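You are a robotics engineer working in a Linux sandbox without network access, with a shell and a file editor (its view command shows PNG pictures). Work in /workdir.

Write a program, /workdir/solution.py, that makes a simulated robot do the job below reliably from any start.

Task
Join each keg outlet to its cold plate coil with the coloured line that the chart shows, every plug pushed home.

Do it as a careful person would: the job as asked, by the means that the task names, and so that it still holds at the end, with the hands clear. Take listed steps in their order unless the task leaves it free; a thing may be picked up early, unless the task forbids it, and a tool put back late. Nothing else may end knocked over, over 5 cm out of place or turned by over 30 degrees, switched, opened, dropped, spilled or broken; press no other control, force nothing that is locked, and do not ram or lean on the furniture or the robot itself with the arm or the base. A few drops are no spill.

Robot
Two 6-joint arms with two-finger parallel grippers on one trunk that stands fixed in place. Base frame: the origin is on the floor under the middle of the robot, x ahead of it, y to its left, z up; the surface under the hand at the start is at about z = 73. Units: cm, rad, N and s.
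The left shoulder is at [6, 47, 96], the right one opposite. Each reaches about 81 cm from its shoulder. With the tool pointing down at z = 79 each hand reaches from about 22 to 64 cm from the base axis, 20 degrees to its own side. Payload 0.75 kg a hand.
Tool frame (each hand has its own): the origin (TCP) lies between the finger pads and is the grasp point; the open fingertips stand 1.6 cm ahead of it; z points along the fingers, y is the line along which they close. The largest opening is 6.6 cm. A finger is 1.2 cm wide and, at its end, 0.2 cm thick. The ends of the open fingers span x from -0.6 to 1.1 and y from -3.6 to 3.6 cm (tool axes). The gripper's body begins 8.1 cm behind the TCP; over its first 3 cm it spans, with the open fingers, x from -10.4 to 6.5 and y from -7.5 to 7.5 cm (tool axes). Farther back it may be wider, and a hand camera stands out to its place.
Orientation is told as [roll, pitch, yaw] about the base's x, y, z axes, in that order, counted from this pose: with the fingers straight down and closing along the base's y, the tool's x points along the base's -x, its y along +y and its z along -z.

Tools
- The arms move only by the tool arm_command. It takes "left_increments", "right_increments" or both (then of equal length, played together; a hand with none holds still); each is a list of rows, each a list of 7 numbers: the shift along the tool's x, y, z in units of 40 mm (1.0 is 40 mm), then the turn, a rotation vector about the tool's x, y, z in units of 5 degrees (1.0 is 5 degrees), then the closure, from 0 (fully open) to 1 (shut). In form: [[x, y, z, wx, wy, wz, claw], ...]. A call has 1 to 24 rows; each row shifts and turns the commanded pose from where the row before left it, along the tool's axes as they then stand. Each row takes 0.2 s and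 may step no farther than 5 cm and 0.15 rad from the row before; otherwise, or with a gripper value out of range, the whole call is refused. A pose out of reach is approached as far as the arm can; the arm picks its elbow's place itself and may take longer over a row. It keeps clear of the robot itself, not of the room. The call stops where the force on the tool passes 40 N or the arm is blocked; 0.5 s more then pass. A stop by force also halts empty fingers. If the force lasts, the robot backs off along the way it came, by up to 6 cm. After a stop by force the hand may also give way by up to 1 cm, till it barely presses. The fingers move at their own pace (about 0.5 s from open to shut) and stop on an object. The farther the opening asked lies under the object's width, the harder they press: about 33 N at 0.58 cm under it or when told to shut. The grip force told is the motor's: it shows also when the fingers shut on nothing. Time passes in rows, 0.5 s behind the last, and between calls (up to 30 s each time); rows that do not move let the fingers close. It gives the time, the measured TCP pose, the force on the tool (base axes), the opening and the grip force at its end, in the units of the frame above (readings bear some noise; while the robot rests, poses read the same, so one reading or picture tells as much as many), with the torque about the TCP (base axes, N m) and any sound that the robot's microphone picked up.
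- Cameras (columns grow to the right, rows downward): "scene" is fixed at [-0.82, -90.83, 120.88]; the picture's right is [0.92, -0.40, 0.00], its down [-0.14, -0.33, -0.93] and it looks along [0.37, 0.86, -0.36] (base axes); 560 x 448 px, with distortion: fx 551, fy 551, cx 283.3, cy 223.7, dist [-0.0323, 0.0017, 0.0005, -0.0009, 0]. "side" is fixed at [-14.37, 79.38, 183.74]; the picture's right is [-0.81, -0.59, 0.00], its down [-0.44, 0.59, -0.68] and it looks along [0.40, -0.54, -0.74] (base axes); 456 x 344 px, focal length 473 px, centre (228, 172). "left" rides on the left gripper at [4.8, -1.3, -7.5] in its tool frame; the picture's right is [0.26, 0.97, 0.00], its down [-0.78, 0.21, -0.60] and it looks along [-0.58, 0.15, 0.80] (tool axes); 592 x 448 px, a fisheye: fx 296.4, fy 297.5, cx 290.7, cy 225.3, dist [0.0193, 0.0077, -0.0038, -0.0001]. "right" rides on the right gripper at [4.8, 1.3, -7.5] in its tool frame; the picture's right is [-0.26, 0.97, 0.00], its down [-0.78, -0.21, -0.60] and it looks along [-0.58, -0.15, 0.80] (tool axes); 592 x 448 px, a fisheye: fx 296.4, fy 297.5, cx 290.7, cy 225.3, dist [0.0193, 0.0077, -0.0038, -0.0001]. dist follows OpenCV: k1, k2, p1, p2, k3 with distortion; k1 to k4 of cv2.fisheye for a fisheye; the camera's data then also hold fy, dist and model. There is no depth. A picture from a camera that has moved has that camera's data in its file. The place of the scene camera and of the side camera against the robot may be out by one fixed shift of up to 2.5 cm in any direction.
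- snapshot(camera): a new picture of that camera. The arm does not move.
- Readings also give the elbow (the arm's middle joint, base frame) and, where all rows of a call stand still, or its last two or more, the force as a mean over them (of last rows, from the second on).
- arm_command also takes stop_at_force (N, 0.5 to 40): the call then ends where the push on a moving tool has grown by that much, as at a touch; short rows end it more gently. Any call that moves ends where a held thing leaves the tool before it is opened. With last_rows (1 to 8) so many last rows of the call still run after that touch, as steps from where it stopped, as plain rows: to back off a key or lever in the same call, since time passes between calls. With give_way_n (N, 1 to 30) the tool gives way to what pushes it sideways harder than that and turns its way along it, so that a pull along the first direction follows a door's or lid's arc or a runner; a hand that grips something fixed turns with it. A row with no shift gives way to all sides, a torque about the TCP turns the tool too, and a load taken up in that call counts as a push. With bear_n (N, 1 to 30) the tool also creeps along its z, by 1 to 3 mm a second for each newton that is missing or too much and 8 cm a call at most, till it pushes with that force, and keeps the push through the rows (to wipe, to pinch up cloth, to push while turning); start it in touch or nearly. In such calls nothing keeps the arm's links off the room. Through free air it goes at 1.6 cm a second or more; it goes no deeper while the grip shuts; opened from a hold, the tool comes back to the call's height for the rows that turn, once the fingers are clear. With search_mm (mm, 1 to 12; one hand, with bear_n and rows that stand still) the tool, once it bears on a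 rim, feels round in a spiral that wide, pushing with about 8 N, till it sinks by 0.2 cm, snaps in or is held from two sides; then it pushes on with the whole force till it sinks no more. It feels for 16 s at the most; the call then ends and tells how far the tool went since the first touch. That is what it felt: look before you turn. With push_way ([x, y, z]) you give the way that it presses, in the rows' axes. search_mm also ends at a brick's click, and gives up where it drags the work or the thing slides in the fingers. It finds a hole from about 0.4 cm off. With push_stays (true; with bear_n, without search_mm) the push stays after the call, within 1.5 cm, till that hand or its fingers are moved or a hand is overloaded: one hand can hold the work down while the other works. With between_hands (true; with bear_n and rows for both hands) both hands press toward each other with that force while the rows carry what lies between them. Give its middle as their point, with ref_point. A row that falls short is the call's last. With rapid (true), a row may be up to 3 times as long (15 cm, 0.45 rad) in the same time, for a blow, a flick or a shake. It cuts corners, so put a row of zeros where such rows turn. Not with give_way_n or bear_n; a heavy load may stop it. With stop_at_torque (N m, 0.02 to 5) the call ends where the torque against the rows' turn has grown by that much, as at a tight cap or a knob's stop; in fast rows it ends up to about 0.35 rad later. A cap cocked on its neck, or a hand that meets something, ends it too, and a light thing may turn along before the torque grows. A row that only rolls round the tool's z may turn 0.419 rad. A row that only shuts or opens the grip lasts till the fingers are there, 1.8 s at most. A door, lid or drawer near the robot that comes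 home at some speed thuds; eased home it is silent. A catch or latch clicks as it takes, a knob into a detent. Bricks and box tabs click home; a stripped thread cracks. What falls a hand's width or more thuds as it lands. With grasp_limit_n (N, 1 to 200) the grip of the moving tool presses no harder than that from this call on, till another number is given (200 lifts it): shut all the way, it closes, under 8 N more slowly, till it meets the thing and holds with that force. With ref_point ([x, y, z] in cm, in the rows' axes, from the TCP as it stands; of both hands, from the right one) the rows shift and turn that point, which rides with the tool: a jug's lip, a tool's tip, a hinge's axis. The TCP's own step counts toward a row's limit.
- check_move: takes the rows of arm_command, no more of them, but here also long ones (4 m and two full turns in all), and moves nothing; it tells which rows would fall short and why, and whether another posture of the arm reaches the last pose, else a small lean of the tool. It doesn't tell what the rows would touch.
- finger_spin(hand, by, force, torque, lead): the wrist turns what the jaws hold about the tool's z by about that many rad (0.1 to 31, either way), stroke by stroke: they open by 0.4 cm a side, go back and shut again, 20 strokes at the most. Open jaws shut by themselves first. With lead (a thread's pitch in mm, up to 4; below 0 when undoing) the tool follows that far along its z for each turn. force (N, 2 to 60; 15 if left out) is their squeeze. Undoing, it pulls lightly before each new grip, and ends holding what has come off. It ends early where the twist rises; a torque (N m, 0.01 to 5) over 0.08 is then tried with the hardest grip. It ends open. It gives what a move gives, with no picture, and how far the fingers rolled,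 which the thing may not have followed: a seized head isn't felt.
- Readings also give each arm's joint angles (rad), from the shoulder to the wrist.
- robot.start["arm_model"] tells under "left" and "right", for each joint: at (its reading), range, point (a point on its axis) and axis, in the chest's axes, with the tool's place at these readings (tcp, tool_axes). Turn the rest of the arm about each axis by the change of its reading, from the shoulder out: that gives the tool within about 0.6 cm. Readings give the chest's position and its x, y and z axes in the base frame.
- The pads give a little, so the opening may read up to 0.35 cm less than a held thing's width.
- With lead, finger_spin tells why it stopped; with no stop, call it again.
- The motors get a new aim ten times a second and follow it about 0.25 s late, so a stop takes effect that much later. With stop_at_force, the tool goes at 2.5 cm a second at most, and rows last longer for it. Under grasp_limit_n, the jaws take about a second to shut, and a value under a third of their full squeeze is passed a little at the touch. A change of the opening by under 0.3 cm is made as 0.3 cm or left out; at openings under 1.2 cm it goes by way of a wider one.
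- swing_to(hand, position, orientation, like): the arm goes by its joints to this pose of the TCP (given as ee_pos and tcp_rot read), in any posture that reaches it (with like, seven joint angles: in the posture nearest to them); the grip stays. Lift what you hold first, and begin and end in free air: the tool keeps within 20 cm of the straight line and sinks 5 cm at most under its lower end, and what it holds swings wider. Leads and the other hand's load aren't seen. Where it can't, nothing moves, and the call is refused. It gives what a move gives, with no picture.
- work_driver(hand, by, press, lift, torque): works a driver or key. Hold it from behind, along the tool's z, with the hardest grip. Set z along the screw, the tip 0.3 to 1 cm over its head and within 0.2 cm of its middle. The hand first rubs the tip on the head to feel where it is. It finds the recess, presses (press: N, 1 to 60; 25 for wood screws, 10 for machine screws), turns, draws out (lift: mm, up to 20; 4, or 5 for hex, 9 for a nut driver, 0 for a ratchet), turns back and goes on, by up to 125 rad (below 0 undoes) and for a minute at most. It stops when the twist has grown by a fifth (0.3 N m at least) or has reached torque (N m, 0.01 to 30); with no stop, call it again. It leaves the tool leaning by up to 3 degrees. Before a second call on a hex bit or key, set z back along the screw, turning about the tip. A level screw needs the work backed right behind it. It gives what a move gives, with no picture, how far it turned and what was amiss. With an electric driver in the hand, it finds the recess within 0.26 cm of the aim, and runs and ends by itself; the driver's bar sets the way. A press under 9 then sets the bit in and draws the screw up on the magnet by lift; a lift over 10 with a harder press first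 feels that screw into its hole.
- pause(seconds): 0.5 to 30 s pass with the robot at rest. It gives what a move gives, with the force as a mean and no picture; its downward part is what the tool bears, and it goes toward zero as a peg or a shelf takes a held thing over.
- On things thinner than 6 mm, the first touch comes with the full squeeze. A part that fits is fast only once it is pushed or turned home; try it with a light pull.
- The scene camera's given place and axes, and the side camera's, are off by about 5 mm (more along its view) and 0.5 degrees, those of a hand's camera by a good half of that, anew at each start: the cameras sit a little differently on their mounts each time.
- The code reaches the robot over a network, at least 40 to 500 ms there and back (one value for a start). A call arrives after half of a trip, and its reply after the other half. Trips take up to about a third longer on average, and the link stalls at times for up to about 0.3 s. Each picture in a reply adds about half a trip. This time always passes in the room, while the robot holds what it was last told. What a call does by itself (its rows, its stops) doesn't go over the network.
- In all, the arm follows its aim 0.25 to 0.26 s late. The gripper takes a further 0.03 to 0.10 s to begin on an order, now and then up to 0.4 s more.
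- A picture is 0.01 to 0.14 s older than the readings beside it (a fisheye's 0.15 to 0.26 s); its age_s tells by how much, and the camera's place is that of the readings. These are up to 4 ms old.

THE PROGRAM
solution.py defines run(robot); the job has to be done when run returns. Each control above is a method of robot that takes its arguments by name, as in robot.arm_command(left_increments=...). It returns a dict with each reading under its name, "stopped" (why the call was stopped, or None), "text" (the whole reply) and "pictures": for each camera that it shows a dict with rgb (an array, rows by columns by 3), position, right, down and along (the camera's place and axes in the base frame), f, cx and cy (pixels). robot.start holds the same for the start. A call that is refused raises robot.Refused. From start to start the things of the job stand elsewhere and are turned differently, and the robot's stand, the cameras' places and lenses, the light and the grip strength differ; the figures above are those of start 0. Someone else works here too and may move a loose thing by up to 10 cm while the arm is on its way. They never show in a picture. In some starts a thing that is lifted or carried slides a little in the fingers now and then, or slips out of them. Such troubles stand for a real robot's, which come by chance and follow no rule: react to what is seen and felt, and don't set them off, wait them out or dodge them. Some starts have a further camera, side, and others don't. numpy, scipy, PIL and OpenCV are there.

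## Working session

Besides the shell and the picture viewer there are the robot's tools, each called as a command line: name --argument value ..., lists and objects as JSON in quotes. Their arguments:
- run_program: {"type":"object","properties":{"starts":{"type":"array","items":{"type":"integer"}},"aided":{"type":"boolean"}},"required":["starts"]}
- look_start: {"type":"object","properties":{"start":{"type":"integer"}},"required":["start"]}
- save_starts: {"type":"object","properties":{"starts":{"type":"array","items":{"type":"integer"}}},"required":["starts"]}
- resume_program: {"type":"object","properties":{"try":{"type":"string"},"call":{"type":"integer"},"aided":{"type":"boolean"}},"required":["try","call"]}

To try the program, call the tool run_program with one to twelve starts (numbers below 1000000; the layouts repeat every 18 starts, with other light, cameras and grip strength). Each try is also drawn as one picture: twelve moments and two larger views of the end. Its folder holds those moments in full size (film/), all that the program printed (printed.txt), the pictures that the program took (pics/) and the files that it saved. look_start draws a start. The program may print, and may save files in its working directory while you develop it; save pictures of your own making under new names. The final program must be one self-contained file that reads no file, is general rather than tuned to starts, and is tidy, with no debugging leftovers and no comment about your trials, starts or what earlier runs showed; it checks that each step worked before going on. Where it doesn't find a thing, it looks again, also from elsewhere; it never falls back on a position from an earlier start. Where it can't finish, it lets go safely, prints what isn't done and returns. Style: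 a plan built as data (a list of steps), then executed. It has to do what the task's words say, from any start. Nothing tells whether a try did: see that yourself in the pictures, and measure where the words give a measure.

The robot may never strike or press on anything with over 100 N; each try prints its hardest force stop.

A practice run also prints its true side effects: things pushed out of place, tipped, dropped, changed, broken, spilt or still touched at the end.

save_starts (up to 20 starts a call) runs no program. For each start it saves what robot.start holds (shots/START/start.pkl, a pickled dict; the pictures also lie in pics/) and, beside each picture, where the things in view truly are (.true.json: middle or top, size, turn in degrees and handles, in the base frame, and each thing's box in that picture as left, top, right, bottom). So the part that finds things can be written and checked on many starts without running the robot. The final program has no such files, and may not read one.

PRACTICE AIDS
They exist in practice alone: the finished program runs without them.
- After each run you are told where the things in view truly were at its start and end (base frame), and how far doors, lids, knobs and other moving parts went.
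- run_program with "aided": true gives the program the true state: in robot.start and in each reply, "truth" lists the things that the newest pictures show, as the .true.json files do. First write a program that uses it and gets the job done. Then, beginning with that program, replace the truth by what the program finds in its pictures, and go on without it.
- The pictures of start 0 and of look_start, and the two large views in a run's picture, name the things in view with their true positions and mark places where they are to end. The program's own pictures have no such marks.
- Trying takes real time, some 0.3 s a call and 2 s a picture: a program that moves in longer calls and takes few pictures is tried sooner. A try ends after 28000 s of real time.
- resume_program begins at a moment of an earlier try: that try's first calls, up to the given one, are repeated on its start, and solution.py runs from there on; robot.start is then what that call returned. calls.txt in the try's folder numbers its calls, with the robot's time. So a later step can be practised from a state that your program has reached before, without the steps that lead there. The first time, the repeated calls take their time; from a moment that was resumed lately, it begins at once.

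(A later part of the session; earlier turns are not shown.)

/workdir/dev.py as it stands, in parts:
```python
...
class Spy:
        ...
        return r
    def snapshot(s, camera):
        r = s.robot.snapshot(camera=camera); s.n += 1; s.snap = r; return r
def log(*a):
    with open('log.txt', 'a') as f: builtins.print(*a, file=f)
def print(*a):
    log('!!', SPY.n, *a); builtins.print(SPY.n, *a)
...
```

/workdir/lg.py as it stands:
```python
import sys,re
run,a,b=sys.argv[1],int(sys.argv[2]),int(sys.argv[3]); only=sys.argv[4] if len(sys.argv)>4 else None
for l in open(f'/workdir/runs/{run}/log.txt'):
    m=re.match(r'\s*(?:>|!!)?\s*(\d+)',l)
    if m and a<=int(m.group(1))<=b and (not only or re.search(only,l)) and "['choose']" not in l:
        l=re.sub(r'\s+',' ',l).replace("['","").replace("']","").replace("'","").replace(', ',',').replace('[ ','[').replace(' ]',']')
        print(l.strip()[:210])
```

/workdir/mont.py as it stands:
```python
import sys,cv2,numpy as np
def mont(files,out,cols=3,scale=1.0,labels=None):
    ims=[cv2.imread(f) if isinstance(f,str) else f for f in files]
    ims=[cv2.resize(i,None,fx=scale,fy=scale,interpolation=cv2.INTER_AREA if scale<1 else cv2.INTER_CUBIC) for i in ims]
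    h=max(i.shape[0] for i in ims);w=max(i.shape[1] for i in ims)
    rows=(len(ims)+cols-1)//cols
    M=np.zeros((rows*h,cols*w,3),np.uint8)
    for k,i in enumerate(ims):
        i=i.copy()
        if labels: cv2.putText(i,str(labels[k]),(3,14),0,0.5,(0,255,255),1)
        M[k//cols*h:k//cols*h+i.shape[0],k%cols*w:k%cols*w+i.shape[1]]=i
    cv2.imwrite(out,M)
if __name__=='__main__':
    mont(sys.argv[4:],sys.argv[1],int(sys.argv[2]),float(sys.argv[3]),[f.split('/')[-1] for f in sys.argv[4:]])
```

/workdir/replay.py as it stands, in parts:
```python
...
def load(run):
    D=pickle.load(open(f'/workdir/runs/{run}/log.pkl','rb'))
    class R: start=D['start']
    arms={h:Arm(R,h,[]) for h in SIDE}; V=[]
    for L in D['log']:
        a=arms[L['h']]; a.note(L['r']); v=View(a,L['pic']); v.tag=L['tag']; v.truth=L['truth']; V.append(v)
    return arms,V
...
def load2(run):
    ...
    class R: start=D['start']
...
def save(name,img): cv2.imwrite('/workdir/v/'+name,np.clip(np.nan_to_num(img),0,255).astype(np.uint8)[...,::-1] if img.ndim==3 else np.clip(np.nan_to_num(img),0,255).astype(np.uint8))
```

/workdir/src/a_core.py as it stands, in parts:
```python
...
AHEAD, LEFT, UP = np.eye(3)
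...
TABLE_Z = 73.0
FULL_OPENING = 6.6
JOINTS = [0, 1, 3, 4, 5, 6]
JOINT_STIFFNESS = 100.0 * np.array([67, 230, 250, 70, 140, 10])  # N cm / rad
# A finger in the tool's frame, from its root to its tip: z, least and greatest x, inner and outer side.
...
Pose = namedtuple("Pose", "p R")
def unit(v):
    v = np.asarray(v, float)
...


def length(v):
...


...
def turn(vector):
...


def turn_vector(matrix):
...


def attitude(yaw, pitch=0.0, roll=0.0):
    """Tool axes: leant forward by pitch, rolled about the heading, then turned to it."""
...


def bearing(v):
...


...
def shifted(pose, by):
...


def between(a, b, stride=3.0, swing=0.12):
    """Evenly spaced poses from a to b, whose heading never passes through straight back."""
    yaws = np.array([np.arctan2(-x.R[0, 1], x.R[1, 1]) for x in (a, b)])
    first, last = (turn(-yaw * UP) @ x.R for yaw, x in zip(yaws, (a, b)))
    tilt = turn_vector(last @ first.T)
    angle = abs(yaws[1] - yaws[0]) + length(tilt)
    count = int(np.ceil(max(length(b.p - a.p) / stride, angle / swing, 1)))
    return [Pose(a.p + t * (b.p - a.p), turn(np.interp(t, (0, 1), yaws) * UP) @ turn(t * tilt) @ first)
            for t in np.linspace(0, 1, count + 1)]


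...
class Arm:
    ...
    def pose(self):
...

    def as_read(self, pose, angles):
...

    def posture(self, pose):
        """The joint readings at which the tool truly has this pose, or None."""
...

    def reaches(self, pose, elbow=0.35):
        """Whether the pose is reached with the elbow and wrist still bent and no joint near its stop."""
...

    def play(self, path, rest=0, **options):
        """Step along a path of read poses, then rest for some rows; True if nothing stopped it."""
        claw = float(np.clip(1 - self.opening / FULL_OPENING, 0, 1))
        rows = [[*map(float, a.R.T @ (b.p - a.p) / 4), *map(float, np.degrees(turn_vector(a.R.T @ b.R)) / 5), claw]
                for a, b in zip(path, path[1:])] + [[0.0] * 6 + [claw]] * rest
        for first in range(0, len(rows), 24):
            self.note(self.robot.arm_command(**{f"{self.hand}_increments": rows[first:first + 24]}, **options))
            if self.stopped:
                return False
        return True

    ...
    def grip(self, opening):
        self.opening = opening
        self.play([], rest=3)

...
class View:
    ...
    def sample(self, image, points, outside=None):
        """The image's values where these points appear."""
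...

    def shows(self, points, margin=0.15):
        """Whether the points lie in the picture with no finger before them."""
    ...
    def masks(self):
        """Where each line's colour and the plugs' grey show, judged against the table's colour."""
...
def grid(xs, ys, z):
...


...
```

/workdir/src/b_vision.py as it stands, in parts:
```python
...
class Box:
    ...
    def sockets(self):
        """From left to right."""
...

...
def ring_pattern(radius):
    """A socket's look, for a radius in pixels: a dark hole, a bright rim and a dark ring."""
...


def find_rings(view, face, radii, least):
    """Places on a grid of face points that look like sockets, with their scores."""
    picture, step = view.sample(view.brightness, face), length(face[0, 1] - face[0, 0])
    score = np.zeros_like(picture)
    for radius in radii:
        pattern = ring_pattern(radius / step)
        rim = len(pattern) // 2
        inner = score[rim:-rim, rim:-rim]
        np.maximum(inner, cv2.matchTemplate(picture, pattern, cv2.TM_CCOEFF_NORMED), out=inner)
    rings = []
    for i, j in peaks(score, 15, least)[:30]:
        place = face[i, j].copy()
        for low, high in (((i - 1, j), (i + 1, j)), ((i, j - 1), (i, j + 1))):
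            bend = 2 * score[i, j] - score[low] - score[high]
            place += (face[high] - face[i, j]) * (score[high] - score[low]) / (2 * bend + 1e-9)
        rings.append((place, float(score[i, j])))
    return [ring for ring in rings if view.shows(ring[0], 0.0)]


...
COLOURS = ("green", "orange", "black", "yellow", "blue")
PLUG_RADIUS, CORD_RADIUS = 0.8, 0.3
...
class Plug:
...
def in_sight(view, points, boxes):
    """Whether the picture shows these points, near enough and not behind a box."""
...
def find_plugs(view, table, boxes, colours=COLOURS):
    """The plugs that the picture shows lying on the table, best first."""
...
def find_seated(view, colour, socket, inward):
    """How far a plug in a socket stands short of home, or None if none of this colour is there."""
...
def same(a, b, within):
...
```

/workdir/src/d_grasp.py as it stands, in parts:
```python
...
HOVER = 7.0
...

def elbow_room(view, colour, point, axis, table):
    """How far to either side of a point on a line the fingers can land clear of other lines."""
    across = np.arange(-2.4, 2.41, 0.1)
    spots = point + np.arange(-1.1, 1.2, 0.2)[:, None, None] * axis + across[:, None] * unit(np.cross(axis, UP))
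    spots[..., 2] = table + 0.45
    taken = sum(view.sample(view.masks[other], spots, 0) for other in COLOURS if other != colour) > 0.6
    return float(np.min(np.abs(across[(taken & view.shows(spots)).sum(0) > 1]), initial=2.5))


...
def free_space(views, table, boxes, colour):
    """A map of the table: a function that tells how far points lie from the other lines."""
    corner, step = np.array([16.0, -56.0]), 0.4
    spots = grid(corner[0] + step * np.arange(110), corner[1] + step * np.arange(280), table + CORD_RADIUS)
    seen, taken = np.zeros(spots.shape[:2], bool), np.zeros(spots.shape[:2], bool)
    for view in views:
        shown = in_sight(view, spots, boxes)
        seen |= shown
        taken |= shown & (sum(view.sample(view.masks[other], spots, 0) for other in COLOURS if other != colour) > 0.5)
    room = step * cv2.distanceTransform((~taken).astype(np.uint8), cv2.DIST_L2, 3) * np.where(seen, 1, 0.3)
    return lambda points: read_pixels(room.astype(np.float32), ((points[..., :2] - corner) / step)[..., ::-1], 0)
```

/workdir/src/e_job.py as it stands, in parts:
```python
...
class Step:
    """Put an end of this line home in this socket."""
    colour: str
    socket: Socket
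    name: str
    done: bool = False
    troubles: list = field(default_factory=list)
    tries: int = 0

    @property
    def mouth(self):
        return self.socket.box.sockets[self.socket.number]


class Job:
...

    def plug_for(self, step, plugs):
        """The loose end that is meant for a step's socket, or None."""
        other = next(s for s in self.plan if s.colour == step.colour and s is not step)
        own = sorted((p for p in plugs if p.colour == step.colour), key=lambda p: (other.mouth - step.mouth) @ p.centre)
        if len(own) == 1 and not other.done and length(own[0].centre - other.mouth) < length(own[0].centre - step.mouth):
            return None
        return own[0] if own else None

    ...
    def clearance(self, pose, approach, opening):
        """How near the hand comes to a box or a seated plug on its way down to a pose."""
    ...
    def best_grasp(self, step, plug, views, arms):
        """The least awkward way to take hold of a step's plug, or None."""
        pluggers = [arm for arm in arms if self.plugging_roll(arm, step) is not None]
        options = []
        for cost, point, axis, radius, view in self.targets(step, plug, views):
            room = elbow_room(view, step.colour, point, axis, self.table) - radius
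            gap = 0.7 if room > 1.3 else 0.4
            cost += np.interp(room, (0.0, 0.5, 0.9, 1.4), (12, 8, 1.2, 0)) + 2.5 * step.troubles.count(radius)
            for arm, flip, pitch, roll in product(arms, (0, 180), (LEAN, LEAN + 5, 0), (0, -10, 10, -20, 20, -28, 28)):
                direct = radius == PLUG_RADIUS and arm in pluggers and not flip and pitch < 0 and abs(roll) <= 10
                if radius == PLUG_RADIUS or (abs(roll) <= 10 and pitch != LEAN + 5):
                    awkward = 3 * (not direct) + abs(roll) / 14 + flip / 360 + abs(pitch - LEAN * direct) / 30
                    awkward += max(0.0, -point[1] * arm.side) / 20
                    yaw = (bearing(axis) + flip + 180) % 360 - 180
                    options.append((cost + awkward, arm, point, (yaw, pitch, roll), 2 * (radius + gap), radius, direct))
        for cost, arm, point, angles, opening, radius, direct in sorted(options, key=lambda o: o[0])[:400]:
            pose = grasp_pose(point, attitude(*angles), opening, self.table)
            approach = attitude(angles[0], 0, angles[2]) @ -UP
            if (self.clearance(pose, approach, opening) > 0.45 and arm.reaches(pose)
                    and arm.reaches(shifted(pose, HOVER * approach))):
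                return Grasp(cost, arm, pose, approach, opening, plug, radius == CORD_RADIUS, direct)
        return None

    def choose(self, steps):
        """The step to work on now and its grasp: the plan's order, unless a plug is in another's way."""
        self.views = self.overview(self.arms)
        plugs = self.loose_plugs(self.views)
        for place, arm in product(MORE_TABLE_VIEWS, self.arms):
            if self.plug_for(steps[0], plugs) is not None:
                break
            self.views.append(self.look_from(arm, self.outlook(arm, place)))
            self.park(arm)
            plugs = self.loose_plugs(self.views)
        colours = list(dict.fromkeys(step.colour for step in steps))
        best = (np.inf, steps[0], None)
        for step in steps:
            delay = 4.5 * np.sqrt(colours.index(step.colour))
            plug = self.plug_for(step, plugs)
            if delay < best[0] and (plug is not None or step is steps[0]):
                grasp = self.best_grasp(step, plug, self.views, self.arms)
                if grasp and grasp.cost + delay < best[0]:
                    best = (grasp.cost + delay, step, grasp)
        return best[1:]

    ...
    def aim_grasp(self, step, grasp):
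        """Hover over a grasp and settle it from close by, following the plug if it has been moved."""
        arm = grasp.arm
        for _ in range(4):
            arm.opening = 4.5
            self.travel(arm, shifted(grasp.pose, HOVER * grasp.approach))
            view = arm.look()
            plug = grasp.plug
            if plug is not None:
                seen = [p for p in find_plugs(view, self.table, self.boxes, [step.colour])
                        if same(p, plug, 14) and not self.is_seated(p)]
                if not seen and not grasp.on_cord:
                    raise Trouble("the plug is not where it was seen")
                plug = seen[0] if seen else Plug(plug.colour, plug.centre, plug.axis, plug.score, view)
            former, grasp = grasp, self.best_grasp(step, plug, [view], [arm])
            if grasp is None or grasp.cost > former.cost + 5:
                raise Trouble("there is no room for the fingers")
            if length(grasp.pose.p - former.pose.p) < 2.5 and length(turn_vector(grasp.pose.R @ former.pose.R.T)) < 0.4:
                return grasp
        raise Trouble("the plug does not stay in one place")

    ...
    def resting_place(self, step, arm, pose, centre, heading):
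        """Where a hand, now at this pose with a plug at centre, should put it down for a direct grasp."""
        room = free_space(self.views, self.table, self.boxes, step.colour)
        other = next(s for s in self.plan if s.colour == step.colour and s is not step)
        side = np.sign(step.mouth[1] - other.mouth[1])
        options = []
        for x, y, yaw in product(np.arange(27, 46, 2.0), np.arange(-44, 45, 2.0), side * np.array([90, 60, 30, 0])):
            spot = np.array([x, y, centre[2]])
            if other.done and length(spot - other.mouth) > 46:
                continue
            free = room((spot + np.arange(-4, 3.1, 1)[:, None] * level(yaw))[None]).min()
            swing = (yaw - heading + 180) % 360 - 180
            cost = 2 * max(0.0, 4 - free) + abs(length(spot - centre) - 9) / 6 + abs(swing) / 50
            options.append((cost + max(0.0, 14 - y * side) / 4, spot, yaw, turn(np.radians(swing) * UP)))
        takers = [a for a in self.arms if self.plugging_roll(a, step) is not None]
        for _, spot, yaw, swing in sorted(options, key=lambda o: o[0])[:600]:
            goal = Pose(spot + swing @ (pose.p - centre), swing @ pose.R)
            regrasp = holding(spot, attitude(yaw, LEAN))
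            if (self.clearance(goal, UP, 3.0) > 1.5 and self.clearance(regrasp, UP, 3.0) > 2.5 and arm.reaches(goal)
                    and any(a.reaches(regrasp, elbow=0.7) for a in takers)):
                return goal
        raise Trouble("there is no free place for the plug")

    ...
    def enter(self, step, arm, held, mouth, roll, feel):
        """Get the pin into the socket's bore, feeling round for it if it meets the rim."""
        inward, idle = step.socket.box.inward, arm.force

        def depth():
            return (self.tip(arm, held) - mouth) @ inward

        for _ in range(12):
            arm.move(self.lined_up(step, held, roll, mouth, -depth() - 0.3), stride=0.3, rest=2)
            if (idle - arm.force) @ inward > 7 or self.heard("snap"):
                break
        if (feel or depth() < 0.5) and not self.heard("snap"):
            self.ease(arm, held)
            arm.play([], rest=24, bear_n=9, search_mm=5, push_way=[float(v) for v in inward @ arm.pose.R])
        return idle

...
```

```bash
cd /workdir && cat >> replay.py <<'EOF'
def sheet(run,ns,cols=2,scale=1.0,name='a.png',gain=1.0):
    D=pickle.load(open(f'/workdir/runs/{run}/views.pkl','rb')); W={L['n']:L for L in D['views']}; ims=[]
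    for n in ns:
        n=min(W,key=lambda k:abs(k-n)); im=cv2.imdecode(W[n]['pic']['rgb'],1)[::-1,::-1].copy()
        im=cv2.resize(np.clip(im*float(gain),0,255).astype(np.uint8),None,fx=scale,fy=scale,interpolation=cv2.INTER_AREA)
        cv2.putText(im,f"{n} {W[n]['h'][0]} {W[n]['ctx'][-1:]}",(5,16),0,0.5,(255,255,0),1); ims.append(im)
    while len(ims)%cols: ims.append(0*ims[0])
    save(name,np.vstack([np.hstack(ims[i:i+cols]) for i in range(0,len(ims),cols)]))
EOF
cat > sh.py <<'EOF'
from replay import *
ns=[int(a) for a in sys.argv[2].split(',')]
sheet(sys.argv[1],ns,cols=int(sys.argv[3]) if len(sys.argv)>3 else 2,scale=float(sys.argv[4]) if len(sys.argv)>4 else 1.0,gain=1.25)
EOF
python sh.py 015_start0 735,750,772,783,792,794 3 0.9; python lg.py 015_start0 784 815 | grep -v ease | cut -c1-150
```

```text
784 1468.4 touch_down l [42.45,11.19,77.67] F [0.3 -0.6 1.] w 3.0 [(black,[42.7,11.4,74.2],72)]
785 1469.4 touch_down l [42.7,11.38,76.76] F [0.2 -0.8 1.6] w 3.0 [(black,[42.7,11.4,74.2],72)]
786 1470.3 touch_down l [42.74,11.48,76.08] F [-0.1 -0.6 1.4] w 3.0 [(black,[42.7,11.4,74.2],72)]
787 1472.4 touch_down l [43.06,11.72,74.88] F [-0.4 -0.3 2.3] w 3.0 [(black,[44.2,12.8,74.0],79)] ["stopped in row 6 (left hand): the force on the too
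> 787 touch_down () -> -0.11
788 1473.8 pick l [43.08,11.76,74.89] F [-0. 0.4 0.1] w 1.43 [(black,[44.5,12.1,74.0],78)]
789 1475.0 pick l [42.74,11.8,78.07] F [2. -2.8 -2.4] w 1.43 [(black,[44.1,12.2,77.2],78)]
> 789 pick () -> black[-0.13 -0. 0.69] ax[-0.9 0. 0.43] 0.00
790 1477.9 line_up l [45.42,9.17,80.35] F [0.5 0. 0.8] w 1.43 [(black,[47.0,9.1,79.7],86)]
791 1479.5 line_up l [46.84,9.61,77.9] F [-1.7 2. 0.6] w 1.43 [(black,[48.4,9.6,77.2],85)]
> 792 find_held (view792) -> (black[48.46 8.77 77.44] ax[1. -0.03 -0.08] 0.00,0.50)
> 792 sight (<black L2>) -> (black[-1.56 -0.04 1.15] ax[-0.86 -0.01 0.5] 0.00,None)
793 1480.9 line_up l [47.73,9.58,78.08] F [0.9 -0.7 0.2] w 1.43 [(black,[49.3,9.6,77.6],90)]
> 794 find_held (view794) -> (black[49.36 8.82 77.71] ax[1. -0.02 -0.] 0.00,0.55)
> 794 sight (<black L2>) -> (black[-1.57 -0.03 1.18] ax[-0.86 -0.01 0.5] 0.00,None)
795 1482.5 line_up l [47.87,9.53,77.88] F [-1.7 2. 0.7] w 1.43 [(black,[49.5,9.6,77.4],90)]
796 1483.9 line_up l [48.82,9.48,77.8] F [-1.7 2.4 0.7] w 1.43 [(black,[50.5,9.5,77.3],90)]
> 796 line_up (<black L2>) -> (black[-1.57 -0.03 1.18] ax[-0.86 -0.01 0.5] 0.00,[53.58 8.69 77.58],0)
797 1485.2 enter l [49.09,9.5,77.95] F [-1.6 2.6 0.8] w 1.43 [(black,[50.8,9.5,77.4],90)]
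798 1486.6 enter l [49.37,9.53,77.96] F [-2. 1.1 0.7] w 1.43 [(black,[51.0,9.6,77.5],90)]
799 1487.8 enter l [49.53,9.43,77.95] F [-4.2 3.8 2.5] w 1.43 [(black,[51.1,9.5,77.5],91)]
800 1489.2 enter l [49.65,9.41,77.89] F [-6.2 4.9 3.3] w 1.43 [(black,[51.3,9.5,77.4],92)]
801 1490.5 enter l [49.68,9.44,77.78] F [-7.3 4.3 3.] w 1.43 [(black,[51.3,9.5,77.3],93)]
802 1491.9 enter l [49.72,9.41,77.75] F [-9.2 5.3 2.4] w 1.43 [(black,[51.4,9.5,77.3],94)]
> 802 enter (<black L2>) -> [-1.74 2.44 0.68]
803 1493.8 push_home l [50.07,9.42,77.83] F [-8.8 0.9 0.1] w 1.43 [(black,[51.7,9.5,77.4],93)]
804 1495.8 push_home l [50.1,9.4,77.84] F [-14.4 2.6 -1.3] w 1.43 [(black,[51.7,9.5,77.4],93)]
805 1497.6 push_home l [50.21,9.37,77.83] F [-15.8 -0.3 1.5] w 1.43 [(black,[51.9,9.5,77.4],92)]
806 1499.3 push_home l [50.33,9.37,77.89] F [-18.5 2.7 -1.4] w 1.43 [(black,[52.0,9.5,77.4],91)]
807 1504.7 push_home l [50.73,9.4,78.06] F [-19.6 -3. -1.6] w 1.4 [(black,[52.4,9.5,77.5],89)] heard: snap
808 1506.3 push_home l [50.74,9.41,78.05] F [-18.8 -1.1 0.2] w 1.4 [(black,[52.4,9.5,77.5],89)]
809 1508.0 push_home l [50.74,9.42,78.03] F [-16.4 0.8 0.3] w 1.4 [(black,[52.4,9.5,77.5],89)]
> 811 push_home (<black L2>) -> True
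812 1513.8 let_go l [51.03,9.76,77.97] F [-1.2 1.1 1.] w 2.8 [(black,[52.4,9.5,77.5],90)]
813 1514.9 let_go l [50.34,10.06,79.03] F [2.3 -2.5 -1.5] w 2.8 [(black,[52.4,9.5,77.5],90)]
814 1516.3 let_go l [49.25,9.83,84.85] F [2.2 -2.7 -1.2] w 2.8 []
> 814 let_go () -> None
815 1521.1 [] l [37.93,21.93,103.39] F [2.2 -2.2 0.4] w 2.8 []
```

View /workdir/v/a.png

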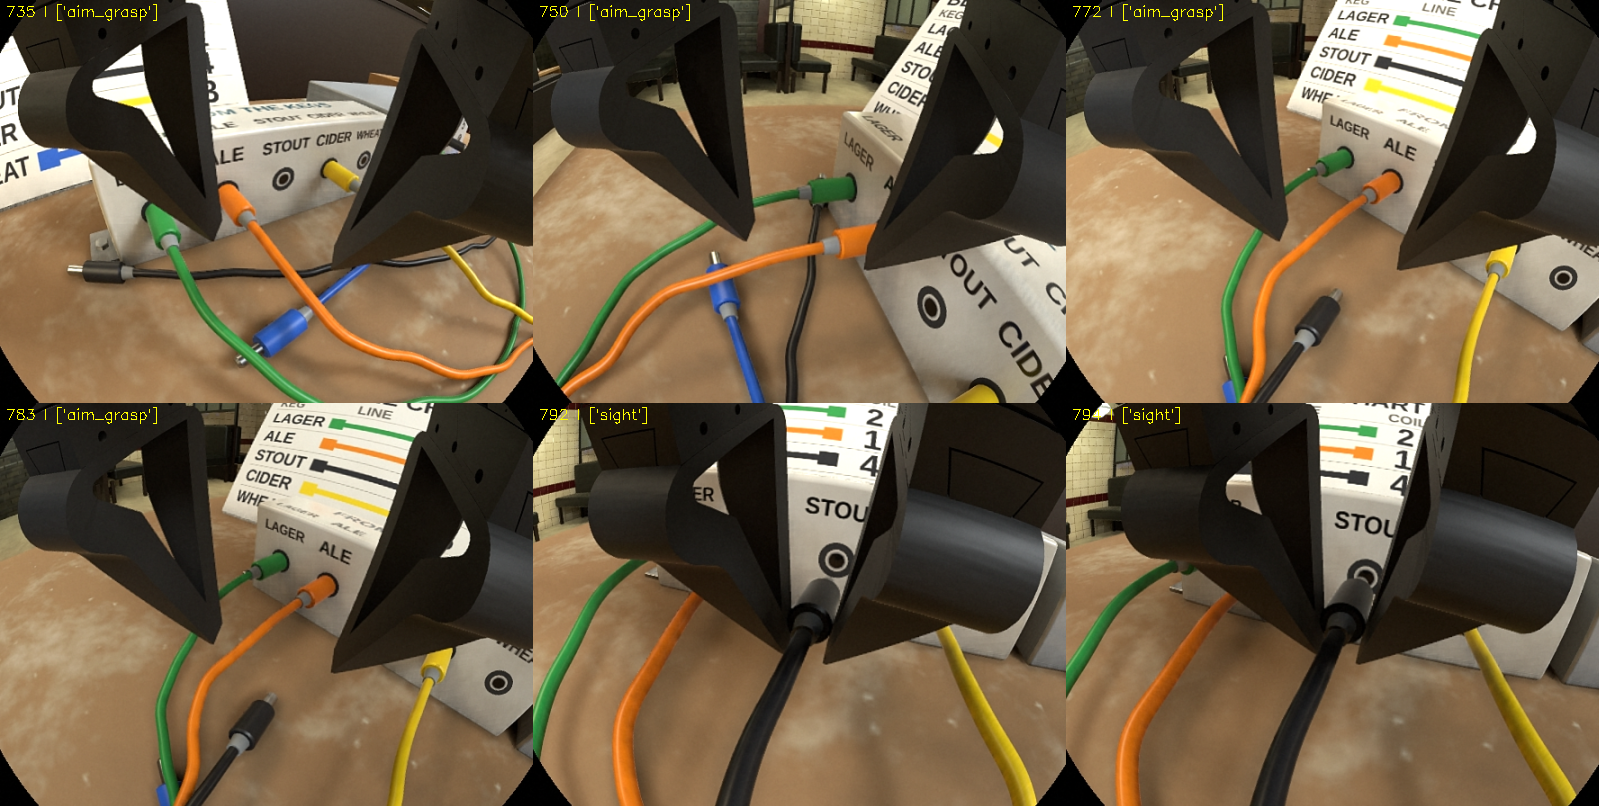

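```bash
cd /workdir && cat >> replay.py <<'EOF'
def true_plugs(v,boxes):
    """true plugs mapped to the calibrated frame"""
    mid=(boxes[0].middle+boxes[1].middle)/2
    d=boxes[0].middle-boxes[1].middle; R=turn((np.arctan2(d[1],d[0])-np.pi/2)*UP)
    T=np.array([53.46,5*np.sign(mid[1]),77.5]); out=[]
    for t in v.truth:
        if t['name'].endswith('line plug'):
            c=t['name'].split()[0]; ctr=np.array(t['centre'])
            L=[u for u in v.truth if u['name']==c+' beer line']
            if not L: continue
            e=min(np.array(L[0]['corners']),key=lambda e:length(e-ctr))
            out.append(Plug(c,R@(ctr-T)+mid,R@unit(ctr-e),length(ctr-e)))
    return out
EOF
cat > bench.py <<'EOF'
from replay import *
from multiprocessing import Pool
def one(job):
    run,part=job
    arms,V,boxes,table=load2(run); out=[]; last=[]
    for v in V[8:]:
        if not v.ctx or v.ctx[-1] not in ('aim_grasp','choose'): continue
        T=true_plugs(v,boxes)
        key=(v.arm.hand,tuple(np.round(v.tool.p/3)),tuple(np.round(np.concatenate([t.centre for t in T]+[[0]])/1.5)))
        if key in last: continue
        last.append(key)
        if len(last)%4!=part: continue
        F=find_plugs(v,table,boxes)
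        for t in T:
            if t.centre[2]>76.8: continue
            vis=in_sight(v,np.array([t.at(-3),t.at(2.7)]),boxes).all()
            m=[f for f in F if same(f,t,3)]
            if m: f=m[0]; out.append((run,v.n,t.colour,length(t.centre-v.eye),'hit',f.score,length((f.centre-t.centre)[:2]),f.centre[2]-t.centre[2],(bearing(f.axis)-bearing(t.axis)+180)%360-180,np.degrees(np.arcsin(t.axis[2])),np.degrees(np.arcsin(f.axis[2]))))
            elif vis: out.append((run,v.n,t.colour,length(t.centre-v.eye),'miss',0,0,0,0,np.degrees(np.arcsin(t.axis[2])),0))
        for f in F:
            if not any(same(f,t,3) and t.centre[2]<=76.8 for t in T):
                seated=any(t.colour==f.colour and t.centre[2]>76.8 and length(np.cross(t.centre-v.eye,unit(f.centre-v.eye)))<2 for t in T)
                out.append((run,v.n,f.colour,length(f.centre-v.eye),'seated' if seated else 'false',f.score,*f.centre,0,0))
    return out
if __name__=='__main__':
    with Pool(4) as p: out=sum(p.map(one,[(r,k) for r in sys.argv[1:] for k in range(4)]),[])
    pickle.dump(out,open('bench.pkl','wb'))
    for lo,hi in ((0,21),(21,35),(35,60)):
        S=[o for o in out if lo<o[3]<=hi]; H=np.array([o[5:] for o in S if o[4]=='hit'])
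        print(lo,hi,{k:sum(o[4]==k for o in S) for k in ('hit','miss','false','seated')},'xy',np.percentile(H[:,1],[50,95,100]),'z',np.percentile(abs(H[:,2]),[50,95,100]),'yaw',np.percentile(abs(H[:,3]),[50,95,100]),'tilt',np.percentile(abs(H[:,4]-H[:,5]),[50,95,100]))
    bad=[o for o in out if (o[3]<21 and (o[4]=='miss' or (o[4]=='hit' and (o[6]>0.6 or abs(o[8])>8)))) or o[4]=='false']
    for o in sorted(bad)[:int(__import__('os').environ.get('N',25))]: print(o[0][:3]+o[0][9:],o[1],o[2],round(o[3]),o[4],np.array(o[5:]))
EOF
nproc; time python bench.py 015_start0
```

```text
2
0 21 {'hit': 21, 'miss': 2, 'false': 0, 'seated': 1} xy [0.1  0.24 0.27] z [0.05 0.13 0.14] yaw [0.8  3.11 4.07] tilt [ 1.73  5.36 10.18]
21 35 {'hit': 5, 'miss': 1, 'false': 0, 'seated': 0} xy [0.24 0.76 0.86] z [0.1  0.11 0.11] yaw [  1.65 143.15 178.33] tilt [1.16 2.02 2.14]
35 60 {'hit': 104, 'miss': 4, 'false': 7, 'seated': 23} xy [0.17 0.28 0.94] z [0.09 0.1  0.3 ] yaw [ 1.36  3.5  15.31] tilt [ 0.26  4.88 16.26]
0150 64 black 39 false [ 0.53 52.68 19.53 73.98  0.    0.  ]
0150 66 black 47 false [ 0.51 51.17 19.78 73.98  0.    0.  ]
0150 308 black 48 false [ 0.58 52.13 19.34 73.98  0.    0.  ]
0150 352 black 48 false [ 0.56 52.24 19.43 73.98  0.    0.  ]
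0150 395 black 48 false [ 0.57 52.26 19.38 73.98  0.    0.  ]
0150 478 black 48 false [ 0.55 52.22 19.44 73.98  0.    0.  ]
0150 741 black 48 false [ 0.57 52.26 19.43 73.98  0.    0.  ]
0150 748 black 20 miss [0. 0. 0. 0. 0. 0.]
0150 772 black 16 miss [  0.     0.     0.     0.   -16.23   0.  ]
real	0m10.874s
user	0m19.801s
sys	0m1.438s
```

```bash
cd /workdir && python - <<'EOF'
import re
def sub(f,a,b):
    s=open(f).read(); assert a in s,(f,a[:60]); open(f,'w').write(s.replace(a,b,1))
A,B,D,E='src/a_core.py','src/b_vision.py','src/d_grasp.py','src/e_job.py'
sub(A,'''    def play(self, path, rest=0, **options):
        """Step along a path of read poses, then rest for some rows; True if nothing stopped it."""
        claw = float(np.clip(1 - self.opening / FULL_OPENING, 0, 1))
        rows = [[*map(float, a.R.T @ (b.p - a.p) / 4), *map(float, np.degrees(turn_vector(a.R.T @ b.R)) / 5), claw]
                for a, b in zip(path, path[1:])] + [[0.0] * 6 + [claw]] * rest
        for first''','''    def rows(self, path):
        claw = float(np.clip(1 - self.opening / FULL_OPENING, 0, 1))
        return [[*map(float, a.R.T @ (b.p - a.p) / 4), *map(float, np.degrees(turn_vector(a.R.T @ b.R)) / 5), claw]
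                for a, b in zip(path, path[1:])]

    def clears_body(self, pose):
        """Ask the robot whether the hand can come down to a pose without meeting the robot's own body."""
        if wrist_of(pose)[0] > BODY_MARGIN + 4:
            return True
        low = self.as_read(shifted(pose, -0.5 * (UP + AHEAD)), self.posture(pose))
        rows = self.rows(between(self.reading, shifted(low, 12 * UP), 10.0, 0.4) + [low])
        return f" {len(rows)} (" not in self.robot.check_move(**{f"{self.hand}_increments": rows})["text"]

    def play(self, path, rest=0, **options):
        """Step along a path of read poses, then rest for some rows; True if nothing stopped it."""
        rows = self.rows(path + path[-1:] * rest)
        for first''')
sub(A,"self.play([], rest=3)","self.play([self.reading], rest=3)")
sub(E,"arm.play([], rest=24","arm.play([arm.reading], rest=24")
sub(A,"FULL_OPENING = 6.6\n","FULL_OPENING = 6.6\nBODY_MARGIN = 26.0  # a wrist just above the table has to stay about this far ahead of the base\n")
sub(A,'''def between(a, b''','''def wrist_of(pose):
    return pose.p - 9 * pose.R[:, 2]


def between(a, b''')
sub(B,"return [ring for ring in rings if view.shows(ring[0], 0.0)]","return [ring for ring in rings if view.shows(ring[0], -0.3)]")
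sub(D,'''def elbow_room(view, colour, point, axis, table):
    """How far to either side of a point on a line the fingers can land clear of other lines."""
    across = np.arange(-2.4, 2.41, 0.1)
    spots = point + np.arange(-1.1, 1.2, 0.2)[:, None, None] * axis + across[:, None] * unit(np.cross(axis, UP))
    spots[..., 2] = table + 0.45
    taken = sum(view.sample(view.masks[other], spots, 0) for other in COLOURS if other != colour) > 0.6
    return float(np.min(np.abs(across[(taken & view.shows(spots)).sum(0) > 1]), initial=2.5))
''','''def other_lines(view, colour, spots, valid=True):
    """Which spots of a fine grid show a line of another colour; thin fringes of colour don't count."""
    taken = valid & (sum(view.sample(view.masks[other], spots, 0) for other in COLOURS if other != colour) > 0.55)
    return cv2.morphologyEx(taken.astype(np.uint8), cv2.MORPH_OPEN, np.ones((3, 3))) > 0


def elbow_room(view, colour, point, axis, radius, table):
    """How much free table there is for the fingers to either side of a point on a line."""
    across = np.arange(-2.8, 2.81, 0.1)
    spots = point + np.arange(-1.2, 1.21, 0.1)[:, None, None] * axis + across[:, None] * unit(np.cross(axis, UP))
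    spots[..., 2] = table + 0.45
    beside = np.abs((spots - point) @ unit(np.cross(axis, point - view.eye))) > radius + 0.05
    taken = other_lines(view, colour, spots, beside & view.shows(spots))
    return float(np.min(np.abs(across[taken.any(0)]), initial=2.8)) - radius
''')
sub(D,'''    corner, step = np.array([16.0, -56.0]), 0.4
    spots = grid(corner[0] + step * np.arange(110), corner[1] + step * np.arange(280), table + CORD_RADIUS)
    seen, taken = np.zeros(spots.shape[:2], bool), np.zeros(spots.shape[:2], bool)
    for view in views:
        shown = in_sight(view, spots, boxes)
        seen |= shown
        taken |= shown & (sum(view.sample(view.masks[other], spots, 0) for other in COLOURS if other != colour) > 0.5)
''','''    corner, step = np.array([18.0, -54.0]), 0.12
    spots = grid(corner[0] + step * np.arange(340), corner[1] + step * np.arange(900), table + CORD_RADIUS)
    seen, taken = np.zeros(spots.shape[:2], bool), np.zeros(spots.shape[:2], bool)
    for view in views:
        shown = cv2.resize(in_sight(view, spots[::5, ::5], boxes).astype(np.uint8), spots.shape[1::-1]) > 0
        seen |= shown
        taken |= other_lines(view, colour, spots, shown)
''')
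sub(E,"room = elbow_room(view, step.colour, point, axis, self.table) - radius","room = elbow_room(view, step.colour, point, axis, radius, self.table)")
sub(E,'''                    options.append((cost + awkward, arm, point, (yaw, pitch, roll), 2 * (radius + gap), radius, direct))''',
'''                    pose = Pose(point, attitude(yaw, pitch, roll))
                    awkward += 2.5 * max(0.0, BODY_MARGIN - wrist_of(pose)[0])
                    options.append((cost + awkward, arm, point, (yaw, pitch, roll), 2 * (radius + gap), radius, direct))''')
sub(E,"and arm.reaches(shifted(pose, HOVER * approach))):","and arm.reaches(shifted(pose, HOVER * approach)) and arm.clears_body(pose)):")
sub(E,'''            if (self.clearance(goal, UP, 3.0) > 1.5 and self.clearance(regrasp, UP, 3.0) > 2.5 and arm.reaches(goal)
                    and any(a.reaches(regrasp, elbow=0.7) for a in takers)):''','''            if (min(wrist_of(goal)[0], wrist_of(regrasp)[0] - 2) > BODY_MARGIN
                    and self.clearance(goal, UP, 3.0) > 1.5 and self.clearance(regrasp, UP, 3.0) > 2.5 and arm.reaches(goal)
                    and any(a.reaches(regrasp, elbow=0.7) for a in takers) and arm.clears_body(goal)):''')
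sub(E,"key=lambda o: o[0])[:600]:","key=lambda o: o[0]):")
# order and doubt
sub(E,'''            delay = 4.5 * np.sqrt(colours.index(step.colour))
            plug = self.plug_for(step, plugs)
''','''            rank, plug, other = colours.index(step.colour), self.plug_for(step, plugs), self.plug_for(self.other_end(step), plugs)
            delay = step.surprise + (10 + rank if rank else 0)
            if other is not None and not self.other_end(step).done:
                delay += 0.3 * max(0.0, length(other.centre - step.mouth) - 44)
''')
sub(E,'''        other = next(s for s in self.plan if s.colour == step.colour and s is not step)
        own =''','''        other = self.other_end(step)
        own =''')
sub(E,"other = next(s for s in self.plan if s.colour == step.colour and s is not step)\n        side","other = self.other_end(step)\n        side")
sub(E,'''    def plug_for(self''','''    def other_end(self, step):
        return next(s for s in self.plan if s.colour == step.colour and s is not step)

    def plug_for(self''')
sub(E,'''    tries: int = 0
''','''    tries: int = 0
    surprise: float = 0.0  # how much worse its grasp has looked from close by than from afar
''')
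sub(E,'''            if grasp is None or grasp.cost > former.cost + 5:
                raise''','''            if grasp is None or grasp.cost > former.cost + step.surprise + 6:
                step.surprise += 6
                raise''')
sub('dev.py','''    def snapshot(s''','''    def check_move(s, **k):
        r = s.robot.check_move(**k); s.n += 1; log('   ', s.n, 'check', r['text'][:110]); return r
    def snapshot(s''')
EOF
cat > t14.py <<'EOF'
from replay import *
arms,V,boxes,table=load2('015_start0')
ims=[]
for v in V:
    if v.ctx[-1:]==['sight']:
        tip=v.tool.p; m=min((s for b in boxes for s in b.sockets),key=lambda s:abs(s[1]-tip[1])); box=boxes[0 if m[1]>-5 else 1]
        face=box.face(m,2.0,2.0,0.04); pic=v.sample(v.brightness,face); res=[]
        for rad,lim in ((1.0,None),(1.0,1.25),(1.0,1.12),(0.95,1.15),(1.05,1.15)):
            pat=ring_pattern(rad/0.04); n=len(pat)//2
            mask=(np.hypot(*np.meshgrid(*[np.arange(-n,n+1)]*2))<(lim or 9)*rad/0.04).astype(np.float32)
            sc=cv2.matchTemplate(pic,pat,cv2.TM_CCOEFF_NORMED,mask=mask); i,j=np.unravel_index(sc.argmax(),sc.shape)
            res.append(f'{sc.max():.2f} {(face[i+n,j+n]-m)[1:]}')
        print(v.n,*res,sep='  '); ims.append(cv2.resize(v.sample(v.rgb,face),None,fx=2,fy=2)*1.4)
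save('a.png',np.vstack([np.hstack(ims[0::2]),np.hstack(ims[1::2])]))
EOF
python t14.py
```

```text
40  0.48 [-0.04  0.12]  0.59 [-0.04  0.12]  0.63 [-0.04  0.12]  0.57 [-0.08  0.12]  0.60 [0.   0.12]
42  0.66 [0.   0.12]  0.78 [0.04 0.12]  0.81 [0.04 0.12]  0.64 [0.04 0.16]  0.82 [0.04 0.12]
279  0.38 [0.04 0.04]  0.55 [0.04 0.04]  0.64 [0.04 0.04]  0.47 [0.04 0.04]  0.64 [0.   0.04]
281  0.72 [0.04 0.04]  0.81 [0.   0.04]  0.80 [0.   0.04]  0.57 [0.   0.04]  0.87 [0.   0.04]
323  0.52 [0.   0.16]  0.65 [0.   0.16]  0.71 [0.04 0.16]  0.63 [0.   0.16]  0.68 [0.04 0.12]
325  0.58 [0.  0.2]  0.73 [0.04 0.2 ]  0.80 [0.04 0.2 ]  0.66 [0.04 0.2 ]  0.77 [0.04 0.2 ]
367  0.57 [0.04 0.  ]  0.72 [0. 0.]  0.76 [-0.04  0.  ]  0.53 [0. 0.]  0.80 [0. 0.]
369  0.64 [0.04 0.04]  0.76 [0.   0.04]  0.77 [0.   0.04]  0.56 [0.   0.04]  0.81 [0.   0.04]
429  0.44 [ 0.   -0.04]  0.57 [ 0.   -0.04]  0.61 [ 0.   -0.04]  0.42 [ 0.04 -0.04]  0.67 [-0.04 -0.04]
431  0.74 [0.04 0.  ]  0.82 [0. 0.]  0.78 [0. 0.]  0.55 [0. 0.]  0.86 [0. 0.]
451  0.55 [ 0.04 -0.04]  0.67 [ 0.   -0.04]  0.71 [ 0.   -0.04]  0.51 [ 0.04 -0.04]  0.74 [ 0.   -0.04]
453  0.73 [ 0.   -0.04]  0.81 [ 0.   -0.04]  0.76 [-0.04 -0.04]  0.51 [ 0.   -0.04]  0.87 [ 0.   -0.04]
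792  0.48 [0.08 0.04]  0.64 [0.04 0.04]  0.73 [0.   0.04]  0.54 [0.   0.04]  0.72 [0.   0.04]
794  0.24 [0.64 0.04]  0.33 [0.04 0.04]  0.45 [0.04 0.04]  0.41 [0.04 0.08]  0.39 [0. 0.]
```

View /workdir/v/a.png

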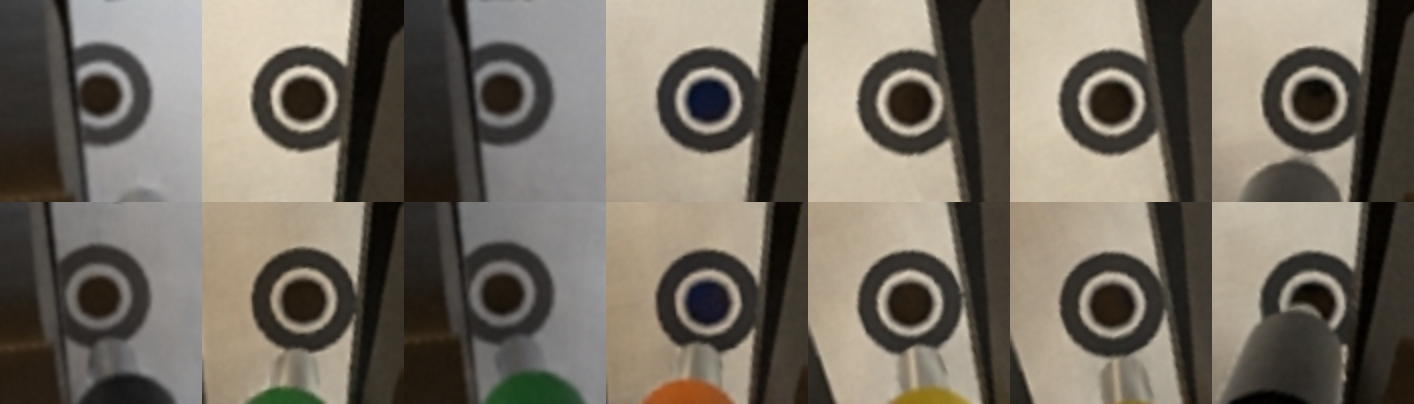

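```bash
cd /workdir && python lg.py 015_start0 430 470 | grep -v "ease\|find_held" | cut -c1-250; cat > t15.py <<'EOF'
from replay import *
arms,V,boxes,table=load2('015_start0')
for v in V[-6:]+V[-16:-12]:
    o=[]
    for c,b,k in (('green',0,0),('orange',0,1),('black',0,2),('yellow',0,3),('blue',0,4),('green',1,1),('black',1,3),('orange',1,0)):
        m=boxes[b].sockets[k]
        if v.shows(np.array([m,m-3*AHEAD])).all(): o.append((c,b,round(float(length(m-v.eye))),find_seated(v,c,m,boxes[b].inward)))
    print(v.n,v.ctx,[(a,b,d,None if g is None else round(g,2)) for a,b,d,g in o])
EOF
python t15.py
```

```text
430 821.1 line_up l [48.37,4.64,78.15] F [-2.6 2.8 0.6] w 1.46 [(yellow,[48.9,4.4,77.5],91)]
> 431 sight (<yellow L3>) -> (yellow[-0.33 0. 0.97] ax[-0.96 0.01 0.3] 0.00,None)
432 822.7 line_up l [49.28,4.72,78.07] F [-2.7 2.6 0.3] w 1.46 [(yellow,[49.8,4.4,77.4],90)]
433 824.0 line_up l [49.87,4.68,78.07] F [-2.7 2.8 0.5] w 1.46 [(yellow,[50.4,4.4,77.4],90)]
> 433 line_up (<yellow L3>) -> (yellow[-0.33 0. 0.97] ax[-0.96 0.01 0.3] 0.00,[53.51 3.7 77.58],-15)
434 825.4 enter l [50.16,4.8,78.11] F [-3. 2.6 0.6] w 1.46 [(yellow,[50.7,4.5,77.5],90)]
435 826.8 enter l [50.39,4.75,78.17] F [-2.9 2.7 0.6] w 1.46 [(yellow,[50.9,4.4,77.5],91)]
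436 828.2 enter l [50.59,4.74,78.14] F [-5.1 4.1 2.] w 1.46 [(yellow,[51.1,4.5,77.5],90)]
437 829.3 enter l [50.71,4.71,78.13] F [-7.7 6.6 3.7] w 1.46 [(yellow,[51.2,4.4,77.5],90)]
438 830.5 enter l [50.84,4.73,78.13] F [-8.8 6.8 3.7] w 1.46 [(yellow,[51.4,4.5,77.5],90)]
439 831.7 enter l [51.02,4.72,78.04] F [-9.4 6.9 4.3] w 1.46 [(yellow,[51.5,4.4,77.4],92)]
440 833.0 enter l [51.17,4.69,78.04] F [-9.2 7.7 3.] w 1.46 [(yellow,[51.7,4.4,77.4],92)]
441 834.4 enter l [51.22,4.68,78.06] F [-12.1 9.5 3.3] w 1.46 [(yellow,[51.7,4.4,77.4],92)]
> 441 enter (<yellow L3>) -> [-2.73 2.78 0.51]
442 837.0 push_home l [51.26,4.65,78.07] F [-16.2 5.8 5.] w 1.46 [(yellow,[51.8,4.4,77.4],92)]
443 839.1 push_home l [51.29,4.67,78.06] F [-15.6 2.1 -0.8] w 1.46 [(yellow,[51.8,4.4,77.4],91)]
444 840.8 push_home l [51.33,4.67,78.07] F [-18.6 3.2 0.4] w 1.46 [(yellow,[51.8,4.4,77.5],91)]
445 842.8 push_home l [51.43,4.61,78.09] F [-24.1 4.6 -1.] w 1.46 [(yellow,[51.9,4.4,77.5],91)]
446 844.4 push_home l [51.47,4.71,78.07] F [-3.1 3.7 4.6] w 1.46 [(yellow,[51.9,4.4,77.5],91)] stopped in row 6 (left hand): the arm was blocked; the commanded pose is now the measured one
> 447 push_home (<yellow L3>) -> False
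448 848.1 [] l [47.61,5.17,77.45] F [3. -2.7 -0.7] w 1.46 [(yellow,[48.1,4.9,76.8],92)]
449 850.6 line_up l [45.04,4.37,80.6] F [0.7 -0. 0.6] w 1.46 [(yellow,[45.5,4.1,80.0],94)]
450 852.2 line_up l [46.37,4.98,77.85] F [-2. 2.5 0.5] w 1.46 [(yellow,[46.9,4.7,77.2],92)]
> 451 sight (<yellow L3>) -> (yellow[-0.32 -0.01 0.95] ax[-0.96 -0. 0.27] 0.00,None)
452 854.0 line_up l [48.44,4.72,78.03] F [-2.4 2.5 0.4] w 1.46 [(yellow,[48.9,4.4,77.4],90)]
> 453 sight (<yellow L3>) -> (yellow[-0.32 0. 0.94] ax[-0.96 0. 0.27] 0.00,None)
454 855.6 line_up l [49.28,4.73,78.11] F [-3.1 3. 0.4] w 1.46 [(yellow,[49.7,4.4,77.5],91)]
455 857.0 line_up l [49.83,4.86,78.11] F [-2.7 2.4 0.7] w 1.46 [(yellow,[50.3,4.6,77.5],91)]
> 455 line_up (<yellow L3>) -> (yellow[-0.32 0. 0.94] ax[-0.96 0. 0.27] 0.00,[53.51 3.7 77.58],-15)
456 858.3 enter l [50.08,4.7,78.18] F [-2.8 2.6 0.4] w 1.46 [(yellow,[50.6,4.4,77.5],90)]
457 859.7 enter l [50.52,4.77,78.11] F [-1.6 1. 0.5] w 1.46 [(yellow,[51.0,4.5,77.5],91)]
458 861.1 enter l [50.63,4.81,78.11] F [-3.4 2.9 0.3] w 1.46 [(yellow,[51.1,4.5,77.5],91)]
459 862.5 enter l [50.73,4.79,78.11] F [-6.8 6.3 3.1] w 1.46 [(yellow,[51.2,4.5,77.5],90)]
460 863.6 enter l [50.86,4.72,78.09] F [-8.7 6.7 3.7] w 1.46 [(yellow,[51.3,4.4,77.5],91)]
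461 865.0 enter l [51.05,4.71,78.01] F [-7.4 5.3 2.7] w 1.46 [(yellow,[51.5,4.4,77.4],92)]
462 866.4 enter l [51.1,4.73,78.0] F [-7.3 4.3 1.8] w 1.46 [(yellow,[51.6,4.5,77.4],92)]
463 867.8 enter l [51.26,4.72,78.04] F [-11.7 8.8 3.7] w 1.46 [(yellow,[51.7,4.4,77.4],92)]
466 880.5 enter l [52.04,4.8,78.15] F [-11.1 6. 0.] w 1.46 [(yellow,[52.4,4.5,77.5],90)] the left tool went since the first touch: [0.7,0.01,0.03],heard: snap,stopped in row 24 (left hand): it sank and bears ag
> 466 enter (<yellow L3>) -> [-2.68 2.36 0.69]
> 470 push_home (<yellow L3>) -> True
777 ['choose'] [('green', 0, 46, -0.4), ('blue', 0, 53, None), ('green', 1, 60, 1.0), ('black', 1, 67, 0.1), ('orange', 1, 57, None)]
779 ['choose'] [('green', 1, 36, -0.2), ('black', 1, 37, -0.15)]
781 ['choose'] [('green', 0, 62, 0.75), ('orange', 0, 59, -0.4), ('black', 0, 56, None), ('yellow', 0, 53, 0.6), ('blue', 0, 51, None), ('black', 1, 46, -0.35), ('orange', 1, 48, None)]
783 ['aim_grasp'] [('green', 0, 24, -0.0), ('orange', 0, 21, 0.05), ('blue', 0, 21, None)]
792 ['line_up', 'sight'] [('black', 0, 15, 0.85)]
794 ['line_up', 'sight'] [('black', 0, 15, 1.3)]
743 ['choose'] [('green', 1, 36, -0.2), ('black', 1, 38, -0.2)]
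745 ['choose'] [('green', 0, 62, 0.75), ('orange', 0, 59, 1.1), ('black', 0, 56, None), ('yellow', 0, 53, 0.6), ('blue', 0, 51, None), ('black', 1, 46, -0.35), ('orange', 1, 47, None)]
748 ['aim_grasp'] [('green', 0, 15, -0.05)]
750 ['aim_grasp'] [('green', 0, 19, 0.05), ('black', 0, 13, None)]
```

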